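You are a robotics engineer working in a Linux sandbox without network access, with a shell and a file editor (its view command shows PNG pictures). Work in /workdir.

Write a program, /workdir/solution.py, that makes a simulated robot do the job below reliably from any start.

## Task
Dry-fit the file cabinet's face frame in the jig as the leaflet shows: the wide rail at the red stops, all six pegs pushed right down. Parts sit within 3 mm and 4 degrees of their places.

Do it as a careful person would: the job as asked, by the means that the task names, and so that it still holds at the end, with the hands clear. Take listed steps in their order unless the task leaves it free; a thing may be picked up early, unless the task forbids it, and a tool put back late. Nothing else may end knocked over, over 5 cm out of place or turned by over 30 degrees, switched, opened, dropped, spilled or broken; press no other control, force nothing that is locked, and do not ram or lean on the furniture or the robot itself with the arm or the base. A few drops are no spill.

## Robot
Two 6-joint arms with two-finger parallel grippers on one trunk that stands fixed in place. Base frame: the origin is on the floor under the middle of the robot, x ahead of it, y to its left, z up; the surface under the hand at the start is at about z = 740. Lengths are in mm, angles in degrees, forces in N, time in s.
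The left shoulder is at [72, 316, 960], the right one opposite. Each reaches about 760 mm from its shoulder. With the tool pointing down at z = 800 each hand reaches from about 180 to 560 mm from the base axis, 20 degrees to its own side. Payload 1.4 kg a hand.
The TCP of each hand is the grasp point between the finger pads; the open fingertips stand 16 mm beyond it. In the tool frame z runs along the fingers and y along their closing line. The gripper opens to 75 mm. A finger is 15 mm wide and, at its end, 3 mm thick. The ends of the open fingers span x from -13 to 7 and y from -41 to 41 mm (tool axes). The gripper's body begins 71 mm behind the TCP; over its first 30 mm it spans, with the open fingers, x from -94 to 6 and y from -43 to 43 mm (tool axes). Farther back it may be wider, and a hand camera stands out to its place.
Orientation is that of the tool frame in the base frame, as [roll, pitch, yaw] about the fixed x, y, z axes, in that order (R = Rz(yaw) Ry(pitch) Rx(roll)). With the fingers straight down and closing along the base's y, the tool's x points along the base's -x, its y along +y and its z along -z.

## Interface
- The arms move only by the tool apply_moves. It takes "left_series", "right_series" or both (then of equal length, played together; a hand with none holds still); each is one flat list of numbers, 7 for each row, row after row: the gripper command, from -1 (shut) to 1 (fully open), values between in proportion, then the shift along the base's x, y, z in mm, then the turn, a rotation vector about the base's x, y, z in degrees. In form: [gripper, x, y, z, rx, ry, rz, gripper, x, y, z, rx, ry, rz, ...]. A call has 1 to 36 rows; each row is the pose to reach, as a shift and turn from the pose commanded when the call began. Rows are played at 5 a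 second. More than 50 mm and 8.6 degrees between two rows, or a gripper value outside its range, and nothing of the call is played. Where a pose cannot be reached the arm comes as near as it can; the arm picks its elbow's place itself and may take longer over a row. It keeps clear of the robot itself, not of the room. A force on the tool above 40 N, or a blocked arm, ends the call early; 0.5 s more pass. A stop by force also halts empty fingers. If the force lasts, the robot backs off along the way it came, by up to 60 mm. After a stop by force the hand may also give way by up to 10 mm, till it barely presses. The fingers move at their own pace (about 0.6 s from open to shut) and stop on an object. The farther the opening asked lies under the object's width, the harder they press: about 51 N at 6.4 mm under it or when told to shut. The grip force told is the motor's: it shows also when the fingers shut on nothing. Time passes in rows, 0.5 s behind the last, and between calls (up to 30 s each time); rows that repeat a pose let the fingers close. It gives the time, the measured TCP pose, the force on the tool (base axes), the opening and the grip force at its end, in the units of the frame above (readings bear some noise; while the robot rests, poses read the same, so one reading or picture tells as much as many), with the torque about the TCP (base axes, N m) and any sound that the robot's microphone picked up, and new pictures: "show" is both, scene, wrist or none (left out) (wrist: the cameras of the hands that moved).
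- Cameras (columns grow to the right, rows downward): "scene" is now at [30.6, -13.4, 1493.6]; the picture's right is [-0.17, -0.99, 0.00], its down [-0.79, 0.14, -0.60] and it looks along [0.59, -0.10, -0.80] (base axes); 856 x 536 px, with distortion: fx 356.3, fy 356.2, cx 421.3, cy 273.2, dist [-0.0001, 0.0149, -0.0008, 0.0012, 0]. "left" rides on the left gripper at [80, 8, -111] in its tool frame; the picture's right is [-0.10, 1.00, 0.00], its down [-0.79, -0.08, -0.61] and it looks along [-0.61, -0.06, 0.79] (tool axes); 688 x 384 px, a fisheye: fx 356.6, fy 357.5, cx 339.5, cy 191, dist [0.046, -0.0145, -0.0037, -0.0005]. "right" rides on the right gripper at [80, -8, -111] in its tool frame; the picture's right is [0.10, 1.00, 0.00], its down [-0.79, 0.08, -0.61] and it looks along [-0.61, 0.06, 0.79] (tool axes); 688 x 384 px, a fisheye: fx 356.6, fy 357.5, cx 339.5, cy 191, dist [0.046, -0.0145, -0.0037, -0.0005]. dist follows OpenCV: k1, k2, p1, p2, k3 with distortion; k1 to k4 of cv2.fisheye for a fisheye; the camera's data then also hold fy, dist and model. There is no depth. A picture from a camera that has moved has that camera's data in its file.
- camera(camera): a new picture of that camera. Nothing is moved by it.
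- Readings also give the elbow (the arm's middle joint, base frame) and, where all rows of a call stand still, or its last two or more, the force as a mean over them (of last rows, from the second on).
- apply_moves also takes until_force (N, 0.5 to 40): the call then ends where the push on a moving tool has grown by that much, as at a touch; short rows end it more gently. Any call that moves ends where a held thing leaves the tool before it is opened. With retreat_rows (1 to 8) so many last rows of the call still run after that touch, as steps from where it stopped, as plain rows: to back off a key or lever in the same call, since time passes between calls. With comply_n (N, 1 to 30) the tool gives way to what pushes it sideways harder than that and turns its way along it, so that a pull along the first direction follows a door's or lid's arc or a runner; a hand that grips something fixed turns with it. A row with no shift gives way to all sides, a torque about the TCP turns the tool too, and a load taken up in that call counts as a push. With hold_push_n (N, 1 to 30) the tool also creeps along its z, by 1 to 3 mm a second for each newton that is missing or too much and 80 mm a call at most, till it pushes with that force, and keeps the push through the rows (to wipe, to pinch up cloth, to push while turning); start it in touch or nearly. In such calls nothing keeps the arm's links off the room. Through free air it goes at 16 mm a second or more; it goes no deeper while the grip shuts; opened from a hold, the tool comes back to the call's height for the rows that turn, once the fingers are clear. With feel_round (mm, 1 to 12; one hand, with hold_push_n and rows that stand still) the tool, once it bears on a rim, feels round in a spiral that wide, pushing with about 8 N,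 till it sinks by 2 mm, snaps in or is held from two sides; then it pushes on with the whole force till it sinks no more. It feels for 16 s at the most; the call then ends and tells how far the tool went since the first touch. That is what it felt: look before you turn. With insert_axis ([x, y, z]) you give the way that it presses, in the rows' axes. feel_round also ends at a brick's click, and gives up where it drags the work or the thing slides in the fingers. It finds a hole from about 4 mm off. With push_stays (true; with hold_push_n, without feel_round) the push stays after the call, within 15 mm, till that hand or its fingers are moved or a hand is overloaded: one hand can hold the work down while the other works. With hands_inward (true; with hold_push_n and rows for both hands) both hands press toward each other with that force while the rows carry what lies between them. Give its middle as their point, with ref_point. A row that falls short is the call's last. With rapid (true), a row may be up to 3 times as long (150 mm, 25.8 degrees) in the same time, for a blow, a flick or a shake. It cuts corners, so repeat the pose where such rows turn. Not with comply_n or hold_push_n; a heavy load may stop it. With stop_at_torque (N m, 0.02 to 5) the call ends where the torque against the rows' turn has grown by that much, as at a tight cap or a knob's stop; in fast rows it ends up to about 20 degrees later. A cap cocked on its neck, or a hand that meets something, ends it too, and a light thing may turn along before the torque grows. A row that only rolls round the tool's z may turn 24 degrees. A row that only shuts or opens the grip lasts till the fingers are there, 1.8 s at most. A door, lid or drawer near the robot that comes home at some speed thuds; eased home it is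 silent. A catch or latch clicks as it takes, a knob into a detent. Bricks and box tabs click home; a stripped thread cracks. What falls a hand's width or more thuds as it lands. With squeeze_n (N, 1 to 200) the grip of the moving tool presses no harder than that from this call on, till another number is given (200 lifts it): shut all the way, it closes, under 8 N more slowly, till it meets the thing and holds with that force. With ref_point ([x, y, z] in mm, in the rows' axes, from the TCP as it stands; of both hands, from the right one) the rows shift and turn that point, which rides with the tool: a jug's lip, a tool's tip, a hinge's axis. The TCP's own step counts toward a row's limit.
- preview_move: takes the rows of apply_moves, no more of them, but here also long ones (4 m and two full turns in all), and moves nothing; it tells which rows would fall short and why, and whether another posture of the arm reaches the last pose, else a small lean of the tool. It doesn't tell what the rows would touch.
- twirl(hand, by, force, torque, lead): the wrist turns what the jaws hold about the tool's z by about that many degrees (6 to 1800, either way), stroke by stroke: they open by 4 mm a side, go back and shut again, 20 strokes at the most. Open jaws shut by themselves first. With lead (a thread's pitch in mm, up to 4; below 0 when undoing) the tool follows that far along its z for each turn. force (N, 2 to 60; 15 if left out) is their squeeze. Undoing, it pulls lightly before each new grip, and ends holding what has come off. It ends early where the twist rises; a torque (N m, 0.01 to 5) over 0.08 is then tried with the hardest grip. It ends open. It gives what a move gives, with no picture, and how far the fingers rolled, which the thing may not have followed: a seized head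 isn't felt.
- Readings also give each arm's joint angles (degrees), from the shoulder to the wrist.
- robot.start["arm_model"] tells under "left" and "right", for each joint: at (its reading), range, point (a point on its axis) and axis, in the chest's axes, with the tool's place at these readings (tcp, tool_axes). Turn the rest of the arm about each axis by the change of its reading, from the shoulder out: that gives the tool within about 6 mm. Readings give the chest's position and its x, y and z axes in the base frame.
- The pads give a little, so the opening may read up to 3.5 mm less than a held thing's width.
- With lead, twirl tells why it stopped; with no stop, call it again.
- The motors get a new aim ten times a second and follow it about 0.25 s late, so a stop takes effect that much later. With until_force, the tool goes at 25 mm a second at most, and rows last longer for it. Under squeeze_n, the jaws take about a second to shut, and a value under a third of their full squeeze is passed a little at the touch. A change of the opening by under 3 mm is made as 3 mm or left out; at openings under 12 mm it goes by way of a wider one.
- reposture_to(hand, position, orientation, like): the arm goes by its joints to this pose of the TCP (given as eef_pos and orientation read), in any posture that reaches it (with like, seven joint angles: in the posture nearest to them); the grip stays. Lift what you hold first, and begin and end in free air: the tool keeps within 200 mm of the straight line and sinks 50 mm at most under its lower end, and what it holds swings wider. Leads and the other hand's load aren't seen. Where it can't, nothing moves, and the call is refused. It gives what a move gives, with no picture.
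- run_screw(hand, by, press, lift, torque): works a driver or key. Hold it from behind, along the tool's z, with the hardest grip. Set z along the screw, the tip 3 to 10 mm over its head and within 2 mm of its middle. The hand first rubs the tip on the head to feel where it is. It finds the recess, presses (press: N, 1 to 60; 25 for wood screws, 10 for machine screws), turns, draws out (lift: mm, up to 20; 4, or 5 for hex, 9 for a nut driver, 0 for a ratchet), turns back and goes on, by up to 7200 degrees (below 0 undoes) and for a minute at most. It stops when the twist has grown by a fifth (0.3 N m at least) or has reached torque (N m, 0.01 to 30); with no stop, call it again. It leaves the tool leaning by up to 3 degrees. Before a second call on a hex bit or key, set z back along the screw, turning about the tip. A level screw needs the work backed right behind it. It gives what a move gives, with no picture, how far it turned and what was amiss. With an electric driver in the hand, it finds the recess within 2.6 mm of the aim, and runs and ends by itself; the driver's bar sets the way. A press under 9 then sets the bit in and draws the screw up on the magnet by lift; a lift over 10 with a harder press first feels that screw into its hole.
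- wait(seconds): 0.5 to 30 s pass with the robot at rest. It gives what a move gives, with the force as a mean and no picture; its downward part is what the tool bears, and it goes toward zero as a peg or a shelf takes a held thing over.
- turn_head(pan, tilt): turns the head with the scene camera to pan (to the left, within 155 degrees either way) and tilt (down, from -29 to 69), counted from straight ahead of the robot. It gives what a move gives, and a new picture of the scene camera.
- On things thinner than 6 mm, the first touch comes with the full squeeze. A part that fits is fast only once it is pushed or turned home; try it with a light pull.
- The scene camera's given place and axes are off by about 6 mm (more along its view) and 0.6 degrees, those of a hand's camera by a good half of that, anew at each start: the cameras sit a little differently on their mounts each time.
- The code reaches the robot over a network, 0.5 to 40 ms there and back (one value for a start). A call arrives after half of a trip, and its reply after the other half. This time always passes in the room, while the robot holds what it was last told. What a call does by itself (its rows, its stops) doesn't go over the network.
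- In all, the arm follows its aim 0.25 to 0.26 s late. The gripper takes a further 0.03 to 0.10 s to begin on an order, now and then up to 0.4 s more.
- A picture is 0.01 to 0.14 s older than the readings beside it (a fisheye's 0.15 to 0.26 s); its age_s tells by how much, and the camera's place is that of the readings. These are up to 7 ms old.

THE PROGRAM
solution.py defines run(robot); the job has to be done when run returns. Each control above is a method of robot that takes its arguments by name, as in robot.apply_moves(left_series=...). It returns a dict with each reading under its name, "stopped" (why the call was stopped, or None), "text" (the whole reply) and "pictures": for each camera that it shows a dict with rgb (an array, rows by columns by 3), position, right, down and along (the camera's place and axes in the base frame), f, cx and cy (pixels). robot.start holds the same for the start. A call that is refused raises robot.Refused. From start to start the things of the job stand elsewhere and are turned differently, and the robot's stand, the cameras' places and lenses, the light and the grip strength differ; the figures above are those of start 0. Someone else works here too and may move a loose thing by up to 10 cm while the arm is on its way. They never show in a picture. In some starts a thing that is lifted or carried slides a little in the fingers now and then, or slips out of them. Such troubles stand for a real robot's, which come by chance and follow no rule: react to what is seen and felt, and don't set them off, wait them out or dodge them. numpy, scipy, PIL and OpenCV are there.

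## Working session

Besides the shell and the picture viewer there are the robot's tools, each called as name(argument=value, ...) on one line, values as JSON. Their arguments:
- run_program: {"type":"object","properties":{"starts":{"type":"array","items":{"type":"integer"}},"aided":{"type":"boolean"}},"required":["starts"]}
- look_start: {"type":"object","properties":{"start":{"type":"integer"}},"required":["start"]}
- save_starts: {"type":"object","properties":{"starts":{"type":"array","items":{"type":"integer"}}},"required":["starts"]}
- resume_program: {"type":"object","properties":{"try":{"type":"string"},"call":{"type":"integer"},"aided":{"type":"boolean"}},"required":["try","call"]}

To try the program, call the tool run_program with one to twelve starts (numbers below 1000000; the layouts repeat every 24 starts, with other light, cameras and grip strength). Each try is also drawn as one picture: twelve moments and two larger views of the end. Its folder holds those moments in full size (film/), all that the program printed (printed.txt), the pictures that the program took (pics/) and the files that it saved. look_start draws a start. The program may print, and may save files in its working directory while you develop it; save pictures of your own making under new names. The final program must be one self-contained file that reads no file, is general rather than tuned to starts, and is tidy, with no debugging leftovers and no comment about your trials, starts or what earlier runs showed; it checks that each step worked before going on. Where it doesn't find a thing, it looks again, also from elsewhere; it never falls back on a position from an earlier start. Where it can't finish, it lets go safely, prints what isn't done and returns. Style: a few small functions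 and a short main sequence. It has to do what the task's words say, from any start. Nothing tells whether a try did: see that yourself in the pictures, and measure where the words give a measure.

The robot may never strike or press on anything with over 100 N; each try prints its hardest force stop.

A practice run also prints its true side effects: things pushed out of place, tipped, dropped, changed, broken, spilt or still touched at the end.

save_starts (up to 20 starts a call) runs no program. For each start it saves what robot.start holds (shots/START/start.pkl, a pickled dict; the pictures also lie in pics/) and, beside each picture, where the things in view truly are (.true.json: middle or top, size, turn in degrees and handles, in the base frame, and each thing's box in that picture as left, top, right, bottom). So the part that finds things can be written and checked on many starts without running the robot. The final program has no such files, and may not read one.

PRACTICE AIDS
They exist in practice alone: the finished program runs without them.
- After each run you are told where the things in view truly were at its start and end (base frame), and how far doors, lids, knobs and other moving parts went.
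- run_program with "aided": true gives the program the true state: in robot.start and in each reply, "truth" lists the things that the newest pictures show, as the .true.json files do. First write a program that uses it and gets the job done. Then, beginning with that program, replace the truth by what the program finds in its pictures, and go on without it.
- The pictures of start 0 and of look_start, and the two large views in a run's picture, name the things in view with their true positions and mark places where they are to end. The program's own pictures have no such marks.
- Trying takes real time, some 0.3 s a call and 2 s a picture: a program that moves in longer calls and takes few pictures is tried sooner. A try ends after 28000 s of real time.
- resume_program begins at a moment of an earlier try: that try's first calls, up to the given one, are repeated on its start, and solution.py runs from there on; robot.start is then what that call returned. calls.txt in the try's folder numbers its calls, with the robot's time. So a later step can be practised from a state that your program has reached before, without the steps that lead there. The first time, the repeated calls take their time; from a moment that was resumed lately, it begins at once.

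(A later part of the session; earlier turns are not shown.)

```bash
cd /workdir; for n in 161 206 433; do grep -A31 "SNAP 015_start1_$n " runs/015_start1/log.txt | cut -c1-130 | paste - - | sed 's/\t/ | /' | cut -c1-200; echo; done
```

```text
SNAP 015_start1_161 over | look left [0.07 2.37 2.31 -0.1 -1.23 -0.34] jig 0.82/194 holder 0.74/30 stile 0.96/94 stile 0.88/143 wide r* 0.79/57 narrow 0.81/4
 pic 7 | l 1 lag [-4.36 0.05 -2.87 0.01 0.89 0.15] F [0.1 1.4 -1.1] 49.9 
 land [0.93 -0.29 -38.95 -0.17 -0.11 -0.07] | l 1 lag [-3.99 0.04 -1.57 0.19 0.8 0.13] F [-0.2 0.4 -0.6] 49.9 
 land [-0.37 0.01 -36.27 -0.18 0.09 0.03] | l 1 lag [-4.42 0.63 -2.87 -0.02 0.71 0.2 ] F [1.3 -0.2 0.8] 49.9 
 land [0.44 -0.61 -30.98 0.21 0.09 -0.07] | l 1 lag [-5.96 0.54 -3.47 -0.04 1.33 0.12] F [-0.7 0.1 -2.3] 49.9 
 land [1.51 0.09 -26.33 0.02 -0.61 0.08] | l 1 lag [-3.67 0.15 -2.27 -0.06 0.84 0.04] F [4.6 0.3 -2.3] 49.9 
 land [-2.26 0.38 -23.61 0.01 0.49 0.08] | l 1 lag [-3.61 -0.23 -2.27 -0.17 0.75 -0.07] F [2.8 0. -0.8] 49.9 
 land [-0.07 0.38 -19.58 0.11 0.09 0.11] | l 1 lag [-4.74 -0.31 -2.47 -0.28 0.67 -0.07] F [-0.6 0. -1.3] 49.9 
 land [1.13 0.07 -15.39 0.11 0.09 0.01] | l 1 lag [-7.38 -0.09 -4.17 0.09 1.38 -0.16] F [-3.1 0. -1.9] 49.9 
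 land [2.6 -0.22 -9.63 -0.37 -0.72 0.08] | l 1 lag [-4.78 0.64 -2.67 0.08 0.9 -0.04] F [-2.4 0. 0.4] 49.9 
 land [-2.57 -0.74 -7.23 0.01 0.48 -0.11] | l 1 lag [-1.21 -0.02 -0.07 0.27 -0.08 -0.17] F [-7.9 1. 1.9] 49.9 
 land [-3.55 0.66 -5.86 -0.19 0.98 0.14] | l 2 lag [2.74 -0.39 2.73 0.26 -0.97 -0.16] F [-2.3 0.2 2.4] 49.9 
 land [-3.95 0.36 -4.66 0.01 0.88 -0.01] | l 2 lag [6.49 0.06 6.63 0.35 -1.55 -0.03] F [-6. 0.1 3. ] 49.9 
 land [-3.77 -0.43 -4.53 -0.09 0.58 -0.14] | l 2 lag [10.16 0.39 10.63 0.34 -2.13 0.09] F [2.1 -0.1 6.3] 49.9 
 land [-3.67 -0.33 -4.53 0.01 0.58 -0.11] | TRUTH [436.0, 278.0, 767.0] -90.0 2 [752.0, 782.0] est [435.69 280.65 766.52] 0.1 jig [431.85 72.33]
l 12 lag [2.19 1.84 6.81 0.43 -0.62 0.1 ] F [-2.7 0.1 4.4] 49.9  | wiggle 1.0 [-3.96 -0.12 -4.73 0.01 0.78 -0.11] 7.46

SNAP 015_start1_206 over | look left [0.08 2.59 2.23 -0.14 -1.21 -0.34] jig 0.82/195 holder 0.73/30 stile 0.95/92 stile 0.88/144 wide r* 0.80/58 narrow 0.81/
 pic 11 | l 1 lag [-5.98 1.02 -3.94 -0.49 1.03 -0.19] F [-0.6 1.1 -0.9] 49.9 
 land [1.24 -0.62 -36.86 0.06 -0.23 0.08] | l 1 lag [-4.72 0.84 -2.94 -0.16 0.66 0.13] F [0.2 0.6 -1.7] 49.9 
 land [-1.23 0.18 -33.9 -0.33 0.36 -0.32] | l 1 lag [-5.29 1.35 -2.74 0.18 0.91 0.15] F [-0.3 0.2 -1.1] 49.9 
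 land [0.55 -0.51 -30.06 -0.33 -0.24 -0.02] | l 1 lag [-4.54 0.56 -3.14 0.41 1.14 0.15] F [-2.1 1.2 0. ] 49.9 
 land [-0.74 0.78 -25.67 -0.24 -0.24 0. ] | l 1 lag [-4.7 1.29 -3.14 0.46 0.88 0.29] F [-0.1 0.6 -1. ] 49.9 
 land [0.19 -0.73 -21.73 -0.05 0.27 -0.14] | l 1 lag [-5.29 1.02 -4.04 0.4 1.11 0.31] F [-5.2 0.3 -1.6] 49.9 
 land [0.57 0.26 -16.8 0.05 -0.23 -0.02] | l 1 lag [-4.06 0.95 -2.74 0.26 0.65 0.3 ] F [1.2 -0.9 -1.8] 49.9 
 land [-1.2 0.06 -14.16 0.14 0.47 0.01] | l 1 lag [-4.17 0.8 -2.34 0.02 0.68 0.26] F [1.3 -0.9 -2. ] 49.9 
 land [0.09 0.15 -10.54 0.24 -0.03 0.04] | l 1 lag [-3.16 0.74 -1.04 -0.03 0.31 0.08] F [4.6 0.1 -2.2] 49.9 
 land [-0.99 0.05 -7.87 0.04 0.37 0.19] | l 1 lag [-2.36 -0.71 -0.04 -0.17 0.15 -0.24] F [-3.9 0.9 1. ] 49.9 
 land [-0.8 1.45 -4.86 0.14 0.17 0.31] | l 1 lag [-1.36 -0.75 3.56 -0.3 -0.02 -0.35] F [-1.9 0.1 2.3] 49.9 
 land [-1. 0.05 -4.46 0.14 0.17 0.11] | l 1 lag [-0.37 -1.11 7.46 -0.35 -0.19 -0.54] F [-1.2 0.4 5. ] 49.9 
 land [-1. 0.36 -4.36 0.04 0.17 0.19] | TRUTH [432.0, 277.0, 767.0] -90.0 2 [752.0, 782.0] est [432.95 279.96 766.35] -0.2 jig [431.85 72.33]
l 12 lag [1.61 0.9 6.76 0.03 -0.38 0. ] F [-0.9 0.6 3. ] 49.9  | wiggle 1.0 [-0.9 1.46 -4.55 0.43 0.17 0.29] 5.33
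l 12 lag [-1.99 1.9 5.45 0.21 0.31 0.03] F [-1.9 1.9 4.1] 49.9  | wiggle 1.5 [-0.99 1.76 -4.46 0.52 0.27 0.32] 5.63

SNAP 015_start1_433 over | look left [1.35 3.72 -6.13 0.31 -0.96 -0.19] jig 0.83/144 holder 0.52/12 stile 0.66/98 wide r 0.77/9 narrow 0.77/25 narrow 0.78/41
 pic 33 | l 2 lag [-0.18 2.46 1.61 0.33 -0.5 0.13] F [-1.9 2.6 0.8] 10.8 
 land [0.68 -2.01 -36.95 -0.71 0.15 -0. ] | l 1 lag [-0.06 0.67 2.61 0.16 -0.22 0.26] F [-1.3 0.6 -0.1] 10.8 
 land [-0.16 1.73 -33.94 0.18 -0.28 -0.1 ] | l 1 lag [-1.1 0.73 0.51 0.05 -0.02 -0.04] F [3.7 -7.3 0. ] 10.8 
 land [1.01 -0.19 -27.87 0.1 -0.21 0.3 ] | l 1 lag [-1.62 0.42 1.21 -0.14 -0.02 -0.13] F [-0.6 2.4 0.9] 10.8 
 land [0.5 0.25 -24.59 0.19 0. 0.1 ] | l 1 lag [-1.71 -0.13 3.71 -0.63 -0.13 -0.21] F [0. 0. 0.9] 10.8 
 land [0.1 0.51 -23.12 0.48 0.12 0.09] | l 1 lag [-1.41 -0.34 2.31 -0.38 -0.03 -0.04] F [-0.3 -0.6 -0.3] 10.8 
 land [-0.36 0.17 -17.7 -0.24 -0.11 -0.19] | l 1 lag [-0.85 -1.01 5.21 -0.57 0.11 0.07] F [2.4 -4.4 2.4] 10.8 
 land [-0.56 0.64 -16.63 0.18 -0.14 -0.1 ] | l 1 lag [-1.19 -2.14 8.51 -0.77 -0.02 0.07] F [1.7 -3.3 4.2] 10.8 
 land [0.35 1.14 -15.91 0.2 0.14 -0. ] | l 1 lag [-1.04 -2.78 12.51 -1.03 -0.09 0.08] F [0.4 -1.5 3.7] 10.8 
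 land [-0.15 0.65 -15.94 0.26 0.06 0. ] | l 1 lag [-0.69 -3.43 16.31 -1.36 -0.07 0.08] F [1.7 -3.6 6.5] 10.8 
 land [-0.35 0.66 -15.74 0.33 -0.01 0. ] | TRUTH [248.0, -146.0, 791.0] -176.0 2 [771.0, 811.0] est [250.76 -141.85 787.22] -90.02 jig [431.85 72.33]
l 12 lag [-3.86 -4.28 13.54 -1.73 0.77 -0.34] F [0.3 -1.8 4.3] 10.6  | wiggle 1.0 [-1.22 -0.04 -15.79 0.49 0.26 -0.11] 15.85
l 12 lag [-6.65 -2.41 12.87 -1.14 1.39 -0.38] F [0.7 -1.6 4.3] 10.6  | wiggle 1.5 [-1.42 0.18 -15.79 0.42 0.19 -0.3 ] 15.83
l 12 lag [-8.95 -0.26 12.36 -0.71 1.88 -0.71] F [-0.5 -1.1 3.5] 10.6  | wiggle 2.0 [-2.11 0.1 -16.01 0.49 0.26 -0.2 ] 16.06
l 12 lag [-9.76 0.49 10.81 -0.45 1.96 -0.54] F [-5. 7. 4.] 10.6  | wiggle 2.5 [-4.29 1.4 -15.44 0.75 0.74 -0.62] 15.56
```

```bash
cd /workdir; cat > /tmp/m.py <<'E'
import sys,cv2,numpy as np
# montage: m.py cols width files...
cols=int(sys.argv[1]);w=int(sys.argv[2]);ims=[cv2.imread(f) for f in sys.argv[3:]]
h=int(w*384/688);ims=[cv2.resize(i,(w,h),interpolation=cv2.INTER_AREA) for i in ims]
while len(ims)%cols: ims.append(ims[0]*0)
cv2.imwrite('/workdir/v/a.png',np.vstack([np.hstack(ims[i:i+cols]) for i in range(0,len(ims),cols)]))
E
r=runs/015_start1; grep -E "^look|^ pic" $r/log.txt | tail -20 | cut -c1-200; python3 /tmp/m.py 2 900 $r/o027_0.jpg $r/o032_0.jpg $r/o033_0.jpg $r/o034_0.jpg
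```

```text
 pic 24
 pic 25
look left [0.36 2.36 -0.72 -0.25 -1.66 -0.12] jig 0.76/41 holder 0.86/61 stile 0.88/13 wide r 1.00/17 peg* 0.89/14 peg 0.63/14 peg 0.88/15 peg 0.61/14 peg 0.51/11
 pic 26
look left [0.59 2.63 1.69 -0.02 -1.27 -0.18] jig 0.93/68 stile 0.96/24 stile 0.77/7 wide r 0.99/60 peg* 0.82/13
 pic 27
look left [0.72 2.54 1.72 -0.16 -1.25 -0.29] jig 0.86/82 stile 0.74/31 stile 0.75/9 wide r 0.99/56 peg* 0.97/11
 pic 28
look left [0.89 1.67 -0.8 -0.2 -1.87 -0.21] jig 0.65/37 holder 0.90/66 stile 0.81/14 wide r 0.98/18 narrow 0.84/3 peg 1.00/5 peg 0.70/15 peg 0.86/14 peg* 0.81/14
 pic 29
look left [0.45 1.44 -4.62 -0.06 -0.98 -0.19] jig 0.93/64 stile 0.89/32 stile 0.90/30 narrow 0.93/67 narrow 0.93/25 peg* 0.75/12
 pic 30
look left [0.01 0.12 -5.42 -0.11 -1.04 -0.38] jig 0.88/52 stile 0.79/33 stile 0.85/32 narrow 0.90/58 narrow 0.81/27 peg* 0.90/11
 pic 31
look left [-0.4 0.78 1.77 -0.17 -1. -0.47] holder 0.79/108 peg 0.86/14 peg* 0.79/13 peg 0.85/13 peg 0.43/19
 pic 32
look left [1.35 3.72 -6.13 0.31 -0.96 -0.19] jig 0.83/144 holder 0.52/12 stile 0.66/98 wide r 0.77/9 narrow 0.77/25 narrow 0.78/41 peg 1.00/6 peg* 0.88/13 peg 0.50/11 peg 0.88/8
 pic 33
look left [-0.09 3.5 -6.88 0.34 -1.08 -0.35] jig 0.80/154 holder 0.50/12 stile 0.63/94 wide r 0.69/9 narrow 0.66/26 narrow 0.83/41 peg 1.00/7 peg* 0.97/9 peg 0.61/11 peg 0.91/8
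 pic 34
```

View /workdir/v/a.png

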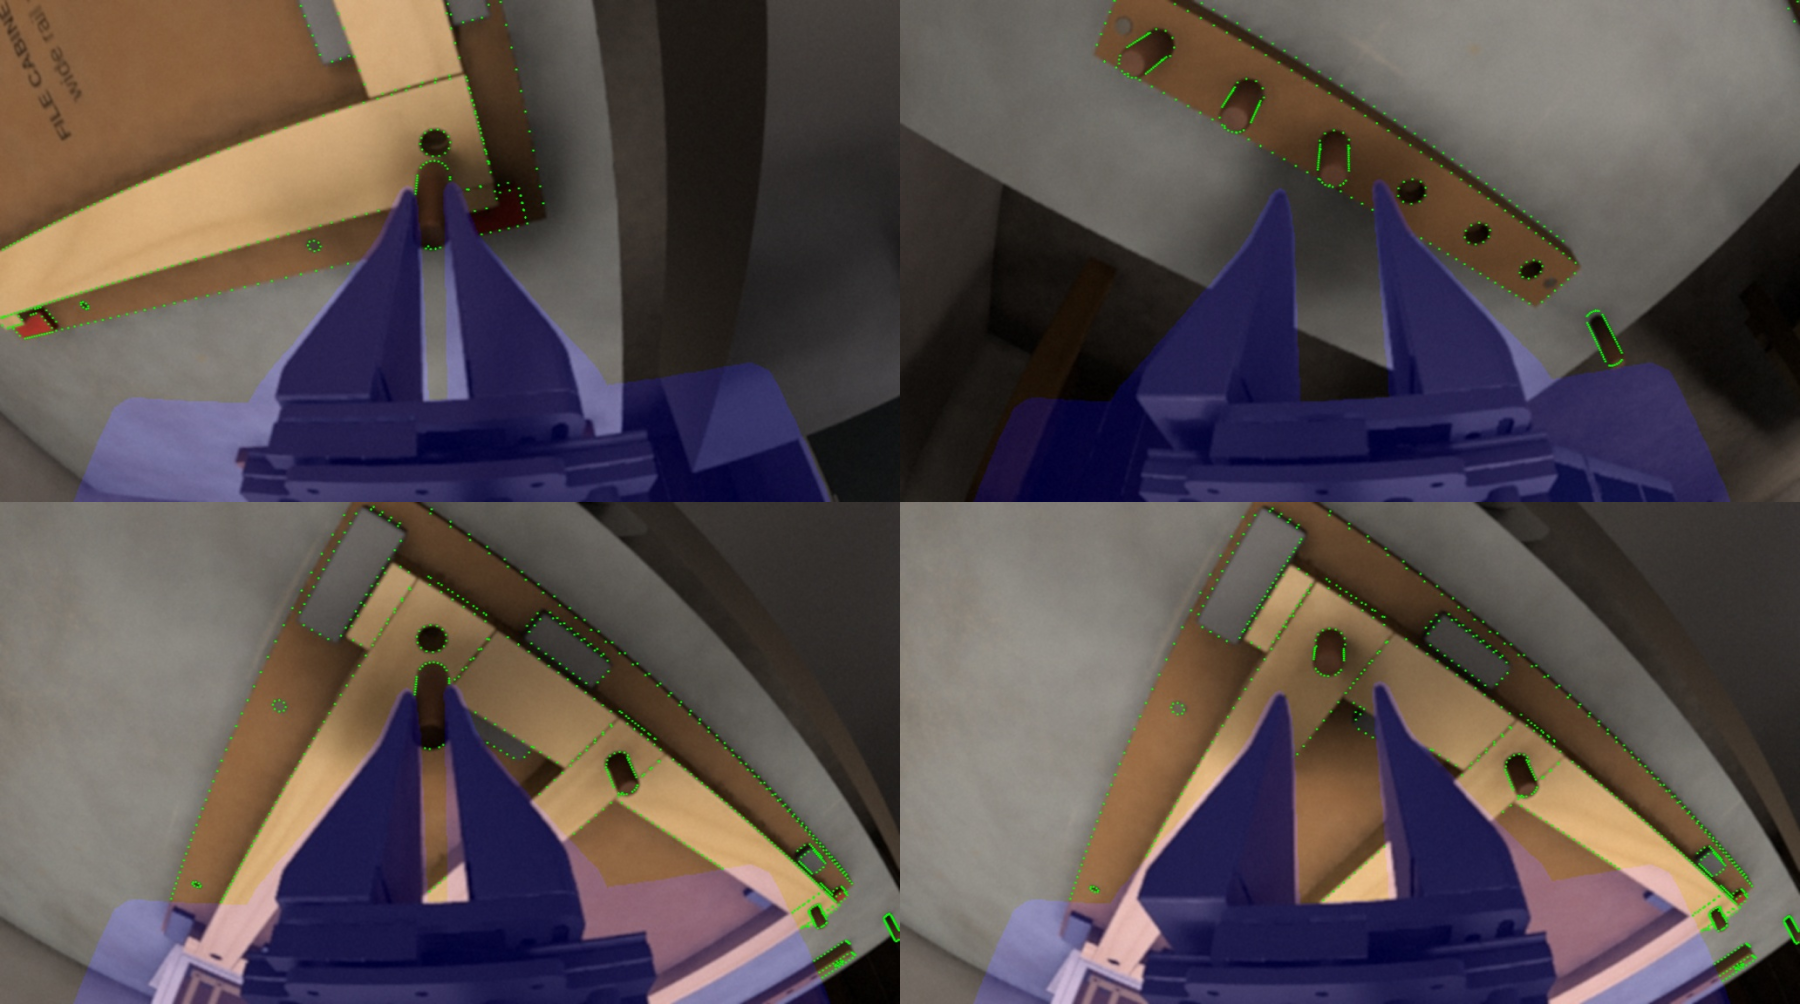

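```bash
cd /workdir; ls; ls runs; wc -l src/*.py dev/lib.py; cat dev/lib.py; cat src/a_geom.py src/b_shapes.py
```

```text
dev
pics
runs
shots
solution.py
src
start0
v
002_start1
004_start0
005_start0
006_start0
007_start0
008_start0
009_start0
009_start1
009_start10
009_start11
009_start2
009_start3
009_start4
009_start5
009_start6
009_start7
009_start8
009_start9
010_start0
011_start0
012_start1
013_start1
014_start1
015_start1
  114 src/a_geom.py
  161 src/b_shapes.py
  193 src/c_fit.py
  159 src/d_find.py
  129 src/e_hand.py
   64 src/f_bench.py
  160 src/g_plan.py
    9 src/h_frame.py
  142 src/i_skills.py
   63 src/j_main.py
   69 dev/lib.py
 1263 total
import glob,pickle,sys,time,os
for f in sorted(glob.glob('/workdir/src/[a-z]_*.py')): exec(compile(open(f).read(),f,'exec'))
np.set_printoptions(precision=2,suppress=True,linewidth=170)
def save(n,im): cv2.imwrite('/workdir/v/'+n+'.png',im[:,:,::-1] if im.ndim==3 else im)
def overlay(view,bodies,sc=1.,shade=True):
    im=view.rgb.copy()
    if shade: im=(im*(1,1,1)+(1-view.clear[...,None])*(0,0,50)).clip(0,255).astype(np.uint8)
    im=cv2.resize(im,None,fx=sc,fy=sc,interpolation=cv2.INTER_CUBIC)
    for b in bodies:
        P=apply(b.pose,b.edges(view.pose[:3,3])[:,:3]);P=P[view.sees(P,bodies)]
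        for u in view.project(P): cv2.circle(im,tuple(np.int32(((u+.5)*sc-.5)*16)),10,(0,255,0),-1,cv2.LINE_AA,4)
    return im
def grid(ims,cols,size=None):
    size=size or ims[0].shape[1::-1];ims=[i if i.shape[1::-1]==tuple(size) else cv2.resize(i,size,interpolation=cv2.INTER_AREA) for i in ims]
    while len(ims)%cols: ims.append(ims[0]*0)
    return np.vstack([np.hstack(ims[i:i+cols]) for i in range(0,len(ims),cols)])
def shots(run): return pickle.load(open(run+'/log.pkl','rb'))['shots']
def read_pose(r,h): return pose(*r[h+'_eef_pos'],*r[h+'_orientation'][::-1])
def tbodies(truth):
    out=[]
    for t in truth:
        x,y,z=t['centre'];n=t['name']
        if 'maple stile' in n: b=make_stile();b.pose=pose(x,y,740 if z<753 else z-9.5,t['yaw'])
        elif 'maple rail' in n: b=make_rail(n.replace('maple ',''),t['size'][0]);b.pose=pose(x,y,740 if z<753 else z-9.5,t['yaw']+90)
        elif 'walnut peg' in n: b=Peg(pose(x,y,z,t['yaw'],t['tilt']))
        else: continue
        out.append(b)
    return out
def tworld(st):
    import json
    T=json.load(open(f'/workdir/shots/{st%24}/pics/000_scene.true.json'))
    T=T['things'] if isinstance(T,dict) else T
    pg=np.array([t['centre'] for t in T if 'walnut peg' in t['name'] and t['centre'][2]==766])
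    y=pg[0,1];jx=[x for x in(382,432,482) if abs((pg[0,0]-(x-32)+105+21)%42-21)<2][0]
    H=make_holder();H.pose=pose(jx-32,y,740);J=make_jig();J.pose=pose(jx,y-485,TABLE+BOARD)
    return J,H
_LOG={'n':0,'f':None}
def log(*a):
    if _LOG['f'] is None: _LOG['f']=open('log.txt','w') if '/runs/' in os.getcwd() else sys.stdout
    import re
    print(re.sub(r'\[ +','[',re.sub(' +',' ',' '.join(str(np.round(x,2) if isinstance(x,(float,np.floating)) else x) for x in a))),file=_LOG['f'],flush=True)
def show(views,things):
    _LOG['n']+=1;log('   pic',_LOG['n'])
    if '/runs/' in os.getcwd():
        for k,v in enumerate(views): cv2.imwrite(f"o{_LOG['n']:03d}_{k}.jpg",overlay(v,things,1.5)[:,:,::-1])
class Spy:
    """counts calls, keeps truth"""
    def __init__(s,r): s.r=r;s.start=r.start;s.Refused=r.Refused;s.n=0;s.truth=r.start.get('truth');s.text=''
    def __getattr__(s,k):
        def f(**kw):
            s.n+=1;o=getattr(s.r,k)(**kw);s.text=o.get('text','')
            if o.get('truth'): s.truth=o['truth']
            return o
        return f
def snap(B,tag=''):
    r=B.robot;B.robot=None
    for h in B.hands: h.robot=None
    name=f"{os.path.basename(os.getcwd())}_{r.n}";pickle.dump(B,open(f'/workdir/dev/snaps/{name}.pkl','wb'));log('SNAP',name,tag)
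    B.robot=r
    for h in B.hands: h.robot=r
def load(name,r):
    B=pickle.load(open(f'/workdir/dev/snaps/{name}.pkl','rb'));B.robot=r;r.n=int(name.split('_')[-1])
    for h in B.hands: h.robot=r
    return B
def tcmp(B,th):
    if not B.robot.truth: return
    B.robot.camera(camera='scene')
    T=[t for t in B.robot.truth if th.name.split()[-1] in t['name']];c=apply(th.pose,[(0,0,0 if th.name=='peg' else 9.5)])[0];t=min(T,key=lambda t:norm(t['centre']-c))
    log('TRUTH',t['centre'],t['yaw'],t['tilt'],t['foot_top_z'],'est',c,yaw_of(th.pose),'jig',B.jig.pose[:2,3])
"""Dry-fit the face frame in its jig: two stiles, the wide rail, two narrow rails, six pegs.

The known shapes are fitted to the edges in the pictures. That places the parts, and it tells
where each hand truly is, which the soft joints do not. Lengths in mm, angles in degrees.
"""
import itertools

import cv2
import numpy as np
from scipy.ndimage import gaussian_filter1d
from scipy.optimize import linprog
from scipy.spatial.transform import Rotation

TABLE = 740.0
SIDE = {"left": 1, "right": -1}
UP = np.array([0.0, 0.0, 1.0])
inv, norm = np.linalg.inv, np.linalg.norm


class Trouble(Exception):
    """A step did not go as expected."""


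# ---------------------------------------------------------------- poses and kinematics

def pose(x=0.0, y=0.0, z=0.0, yaw=0.0, pitch=0.0, roll=0.0):
    """4 x 4 pose(s); the arguments broadcast."""
    x, y, z, *angles = np.broadcast_arrays(x, y, z, roll, pitch, yaw)
    (cr, cp, cy), (sr, sp, sy) = np.cos(np.radians(angles)), np.sin(np.radians(angles))
    rows = [cy * cp, cy * sp * sr - sy * cr, cy * sp * cr + sy * sr, x,
            sy * cp, sy * sp * sr + cy * cr, sy * sp * cr - cy * sr, y,
            -sp, cp * sr, cp * cr, z, 0 * x, 0 * x, 0 * x, 0 * x + 1]
    return np.stack(rows, -1).reshape(x.shape + (4, 4))


def apply(frame, points):
    """Points (n, 3) of a frame, or of a stack of frames, in the outer axes."""
    return np.asarray(points, float) @ np.swapaxes(frame[..., :3, :3], -1, -2) + frame[..., None, :3, 3]


def twist(start, end):
    """Shift and rotation vector that lead from one pose to another."""
    turn = Rotation.from_matrix(end[..., :3, :3] @ np.swapaxes(start[..., :3, :3], -1, -2))
    return np.concatenate([end[..., :3, 3] - start[..., :3, 3], turn.as_rotvec(degrees=True)], -1)


def twisted(frame, change, pivot=None):
    """Pose(s) shifted, and turned about the pivot (their own origin if none is given)."""
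    change = np.asarray(change, float)
    pivot = frame[..., :3, 3] if pivot is None else pivot
    turn = Rotation.from_rotvec(change[..., 3:].reshape(-1, 3), degrees=True).as_matrix().reshape(change.shape[:-1] + (3, 3))
    move = pose(*np.moveaxis(pivot + change[..., :3] - (turn @ pivot[..., None])[..., 0], -1, 0))
    move[..., :3, :3] = turn
    return move @ frame


def raised(frame, height):
    return pose(z=height) @ frame


def in_steps(frames, shift, turn):
    """The poses after the first along straight lines through the frames, at most so far apart."""
    steps = []
    for start, end in itertools.pairwise(frames):
        way = twist(start, end)
        count = int(max(norm(way[:3]) / shift, norm(way[3:]) / turn)) + 1
        steps.append(twisted(start, np.outer(np.arange(1, count + 1) / count, way)))
    return np.concatenate(steps)


def yaw_of(frame):
    return np.degrees(np.arctan2(frame[..., 1, 0], frame[..., 0, 0]))


def tool_pose(x=0.0, y=0.0, z=0.0, heading=0.0, tilt=0.0):
    """Fingers down and swung by tilt toward the heading, which is where the hand's camera looks."""
    return pose(x, y, z, heading, 180.0 - np.asarray(tilt))


def joint_angles(side, tool):
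    """Joint angles (..., 6) of an arm for tool poses, and the stretch from shoulder to wrist."""
    wrist = apply(tool, [[-44, 0, -166.3]])[..., 0, :] - [60, 300 * side, 960]
    bearing = np.arctan2(wrist[..., 1], wrist[..., 0])
    cos, sin = np.cos(bearing)[..., None], np.sin(bearing)[..., None]
    out = cos * tool[..., 0, :3] + sin * tool[..., 1, :3]
    across = cos * tool[..., 1, :3] - sin * tool[..., 0, :3]
    pitch = np.arctan2(out[..., 2], tool[..., 2, 2]) % (2 * np.pi)
    r = np.hypot(wrist[..., 0], wrist[..., 1]) - 20 - 74.05 * np.sin(pitch)
    z = wrist[..., 2] - 74.05 * np.cos(pitch)
    upper, fore, stretch = 264, np.hypot(245, 60), np.hypot(r, z)
    bend = np.arccos(np.clip((stretch ** 2 - upper ** 2 - fore ** 2) / (2 * upper * fore), -1, 1))
    shoulder = np.arctan2(r, z) - np.arctan2(fore * np.sin(bend), upper + fore * np.cos(bend))
    elbow = bend + np.arctan2(60, 245)
    q = [-side * bearing, shoulder, elbow, pitch - shoulder - elbow,
         np.pi / 2 + side * np.arcsin(np.clip(across[..., 2], -1, 1)),
         -side * np.arctan2(across[..., 0], across[..., 1])]
    return np.degrees(np.stack(q, -1)), stretch


def joint_frames(side, q):
    """The frame behind each of the six joints, and that of the TCP."""
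    q = np.moveaxis(q, -1, 0)
    links = [pose(60, 300 * side, 960, yaw=-side * q[0]), pose(20, pitch=q[1]), pose(z=264, pitch=q[2]),
             pose(-60, 0, 245, pitch=q[3]), pose(z=74.05, roll=side * (90 - q[4])), pose(yaw=-side * q[5]),
             pose(44, 0, 166.3)]
    return list(itertools.accumulate(links, np.matmul))


def jacobian(side, q):
    """The twist of the tool for one degree of each joint."""
    *frames, tool = joint_frames(side, q)
    axes = [sign * frame[..., :3, k] for frame, sign, k in zip(frames, (-side, 1, 1, 1, -side, -side), (2, 1, 1, 1, 0, 2))]
    shifts = [np.radians(np.cross(axis, tool[..., :3, 3] - frame[..., :3, 3])) for axis, frame in zip(axes, frames)]
    return np.concatenate([np.stack(shifts, -1), np.stack(axes, -1)], -2)


# ---------------------------------------------------------------- shapes

BOARD, STOP, THICK = 12.5, 7.0, 19.0
LAP = THICK / 2
PEG_RADIUS, PEG_LENGTH = 6.0, 40.0
STILE_X = 181.0
STILE_STEPS = (-245, -233.6, -182.4, 81.2, 120.4, 194.5, 233.7, 245)
RAIL_Y = (208.0, -100.8, -214.1)
HOLDER_X = np.arange(-105.0, 106, 42)


def line(start, end, spacing=6.0):
    """Samples of a straight edge: rows of point, step along it and weight, which is less on long edges."""
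    way = np.subtract(end, start)
    count, weight = max(2, round(norm(way) / spacing)), np.sqrt(40 / max(norm(way), 40))
    share = (np.arange(count) + 1.0) / (count + 1)
    return np.c_[start + share[:, None] * way, np.tile([*way / count, weight], (count, 1))]


def ring(x, y, z, radius, start=0.0, span=360.0, count=14):
    """Samples of a level circle or arc."""
    angle = np.radians(start + span * (np.arange(count) + 0.5) / count)
    cos, sin, step = np.cos(angle), np.sin(angle), radius * np.radians(span) / count
    return np.c_[x + radius * cos, y + radius * sin, np.full(count, z), -step * sin, step * cos, np.tile([0, 1], (count, 1))]


def outline(x0, x1, y0, y1, z, spacing=6.0):
    corners = [(x0, y0, z), (x1, y0, z), (x1, y1, z), (x0, y1, z)]
    return [line(corners[k - 1], corners[k], spacing) for k in range(4)]


class Body:
    """A rigid thing: boxes (x0, x1, y0, y1, z0, z1) that it fills and samples of its edges."""

    def __init__(self, name, boxes, edges, at=None):
        self.name, self.pose = name, at
        self.low, self.high = np.array(boxes, float)[:, 0::2], np.array(boxes, float)[:, 1::2]
        self.samples = np.vstack([np.zeros((0, 7)), *edges])
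        self.width, self.weight = 2 * self.high[0, 1], 6e-6 * np.prod(self.high.max(0) - self.low.min(0))

    def edges(self, eye):
        return self.samples

    def hides(self, eye, points):
        """Which of the points are hidden from the eye by this body."""
        back = inv(self.pose)
        eye = apply(back, [eye])[0]
        way = apply(back, points) - eye + 1e-9
        first, second = (self.low[:, None] + 0.2 - eye) / way, (self.high[:, None] - 0.2 - eye) / way
        enter, leave = np.minimum(first, second).max(2), np.maximum(first, second).min(2)
        return ((enter < leave) & (enter < 1) & (leave > 0)).any(0)

    def distance(self, points):
        """How far the points (..., 3) are from this body; negative inside."""
        local = (points - self.pose[:3, 3]) @ self.pose[:3, :3]
        gaps = np.abs(local[..., None, :] - (self.low + self.high) / 2) - (self.high - self.low) / 2
        return (norm(np.maximum(gaps, 0), axis=-1) + np.minimum(gaps.max(-1), 0)).min(-1)

    def skin(self):
        """Points along the edges of the box round this body."""
        (x0, y0, z0), (x1, y1, z1) = self.low.min(0), self.high.max(0)
        corners = list(itertools.product((x0, x1), (y0, y1), (z0, z1)))
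        return np.vstack([corners, np.vstack(outline(x0, x1, y0, y1, z0, 16) + outline(x0, x1, y0, y1, z1, 40))[:, :3]])


class Peg(Body):
    """A peg; its origin is its middle, its z its axis."""

    def __init__(self, at):
        half, side = PEG_LENGTH / 2, 0.7 * PEG_RADIUS
        super().__init__("peg", [(-side, side, -side, side, -half, half)], [], at)
        self.width = 2 * PEG_RADIUS

    def edges(self, eye):
        x, y, z = apply(inv(self.pose), [eye])[0]
        half, bearing = PEG_LENGTH / 2, np.degrees(np.arctan2(y, x))
        edges = []
        for sign in (1, -1):
            flank = np.radians(bearing) + sign * np.arccos(min(1, PEG_RADIUS / np.hypot(x, y)))
            u, v = PEG_RADIUS * np.cos(flank), PEG_RADIUS * np.sin(flank)
            edges.append(line((u, v, 1 - half), (u, v, half - 1), 2.0))
            faces_eye = sign * z > half
            edges.append(ring(0, 0, sign * (half - 0.5), PEG_RADIUS - 0.4, bearing - 70 + 180 * faces_eye, 140, 9))
        return np.vstack(edges)

    def distance(self, points):
        local = (points - self.pose[:3, 3]) @ self.pose[:3, :3]
        return np.maximum(np.hypot(local[..., 0], local[..., 1]) - PEG_RADIUS, np.abs(local[..., 2]) - PEG_LENGTH / 2)


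def make_jig():
    """Origin on the board's top; the red stops are toward +y."""
    boxes = [(-221.3, 221.3, -271.5, 271.5, -BOARD, 0)]
    for sign in (1, -1):
        for x0, x1, spans in ((146, 161, ((123, 166.2), (-178.4, -135.2))), (201, 216, ((123, 166.2), (-178.4, -135.2))),
                              (151.4, 211, ((245.9, 267), (-267, -245.9)))):
            boxes += [(*sorted((sign * x0, sign * x1)), *span, 0, STOP) for span in spans]
    edges = [edge for k, box in enumerate(boxes) for z in box[4:] for edge in outline(*box[:4], z, 5 if k else 10)]
    edges += [ring(x, y, 0, 3.5, count=8) for x in (100, -100) for y in (255.3, -255.3)]
    return Body("jig", boxes, edges)


def make_stile():
    """Origin under its middle; the wide notch is toward -x."""
    boxes, edges = [(-245, 245, -19, 19, 0, LAP)], outline(-245, 245, -19, 19, 0)
    for k, (x0, x1) in enumerate(itertools.pairwise(STILE_STEPS)):
        edges += outline(x0, x1, -19, 19, LAP if k % 2 else THICK)
        boxes += [] if k % 2 else [(x0, x1, -19, 19, 0, THICK)]
    return Body("stile", boxes, edges + [ring(-y, 0, LAP, 6.2) for y in RAIL_Y])


def make_rail(name, width):
    """Origin under its middle; its laps face down."""
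    half, shoulder = width / 2, 161.4
    edges = outline(-200, 200, -half, half, THICK) + outline(-shoulder, shoulder, -half, half, 0)
    for sign in (1, -1):
        edges += outline(sign * shoulder, sign * 200, -half, half, LAP) + [ring(sign * STILE_X, 0, THICK, 6.15)]
    return Body(name, [(-200, 200, -half, half, LAP, THICK), (-shoulder, shoulder, -half, half, 0, THICK)], edges)


def make_bars():
    return [make_stile(), make_stile(), make_rail("wide rail", 50), make_rail("narrow rail", 38), make_rail("narrow rail", 38)]


def make_holder():
    """The block that the pegs come in; origin under its middle."""
    edges = outline(-130, 130, -18, 18, 0) + outline(-130, 130, -18, 18, 20)
    return Body("holder", [(-130, 130, -18, 18, 0, 20)], edges + [ring(x, 0, 20, 6.5, count=10) for x in HOLDER_X])


def make_plate():
    """The plate that the robot's arms stand on."""
    edges = [line((162.6, -432, 860), (162.6, 432, 860), 12)] + [line((110, y, 860), (162.6, y, 860)) for y in (432, -432)]
    return Body("plate", [(-200, 162.6, -432, 432, 795, 860)], edges, pose())


def finger_outlines(opening):
    """Each finger's outline in the tool's axes: up its far inner edge, down its near outer one."""
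    corners = np.array([(-62, 0.8, -66), (-35.8, 0.8, -25.5), (-16.1, 0.8, 5.2), (-5.9, 0.8, 16), (6, 0.8, 16),
                        (6, 3, 16), (6.3, 7.6, -12), (6.3, 19.7, -40.5), (6.3, 30, -62), (6.3, 30, -80)])
    return [(corners + [0, opening / 2, 0]) * [1, sign, 1] for sign in (1, -1)]


def make_fingers(opening, at):
    edges = [line(corners[k], corners[k + 1], 2.0) for corners in finger_outlines(opening) for k in (1, 2, 4, 5, 6)]
    return Body("fingers", [(-94, 6, -43, 43, -101, -71)], edges, at)


def gripper_points(opening):
    """Points on the skin of a gripper, its camera and its wrist, in the tool's axes."""
    near = np.array([(6, 3, 16), (6, 8, -12), (6, 20, -40), (6, 30, -62), (6, 30, -80)])
    far = np.array([(-6, 3, 16), (-16, 5, 5), (-55, 20, -40), (-94, 30, -62), (-94, 30, -80)])
    edges = [line(a * [1, thick, 1], b * [1, thick, 1], 4 + 12 * (a[2] < -20))[:, :3] for thick in (0, 1)
             for side in (near, far) for a, b in itertools.pairwise(side)]
    finger = np.vstack(edges + [near, far, [(x, 0, 16) for x in (-6, 6)]]) + [0, opening / 2, 0]
    rest = outline(-94, 6, -48, 48, -66, 25) + outline(-94, 6, -48, 48, -101, 25) + [line((6, 0, -110), (74, 0, -110), 20)]
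    rest += [ring(-44, 0, z, 36, count=10) for z in (-130, -166, -205)]
    camera = list(itertools.product((74, 102), (-22, 0, 22), (-134, -106)))
    return np.vstack([finger, finger * [1, -1, 1], np.vstack(rest)[:, :3], camera])
```

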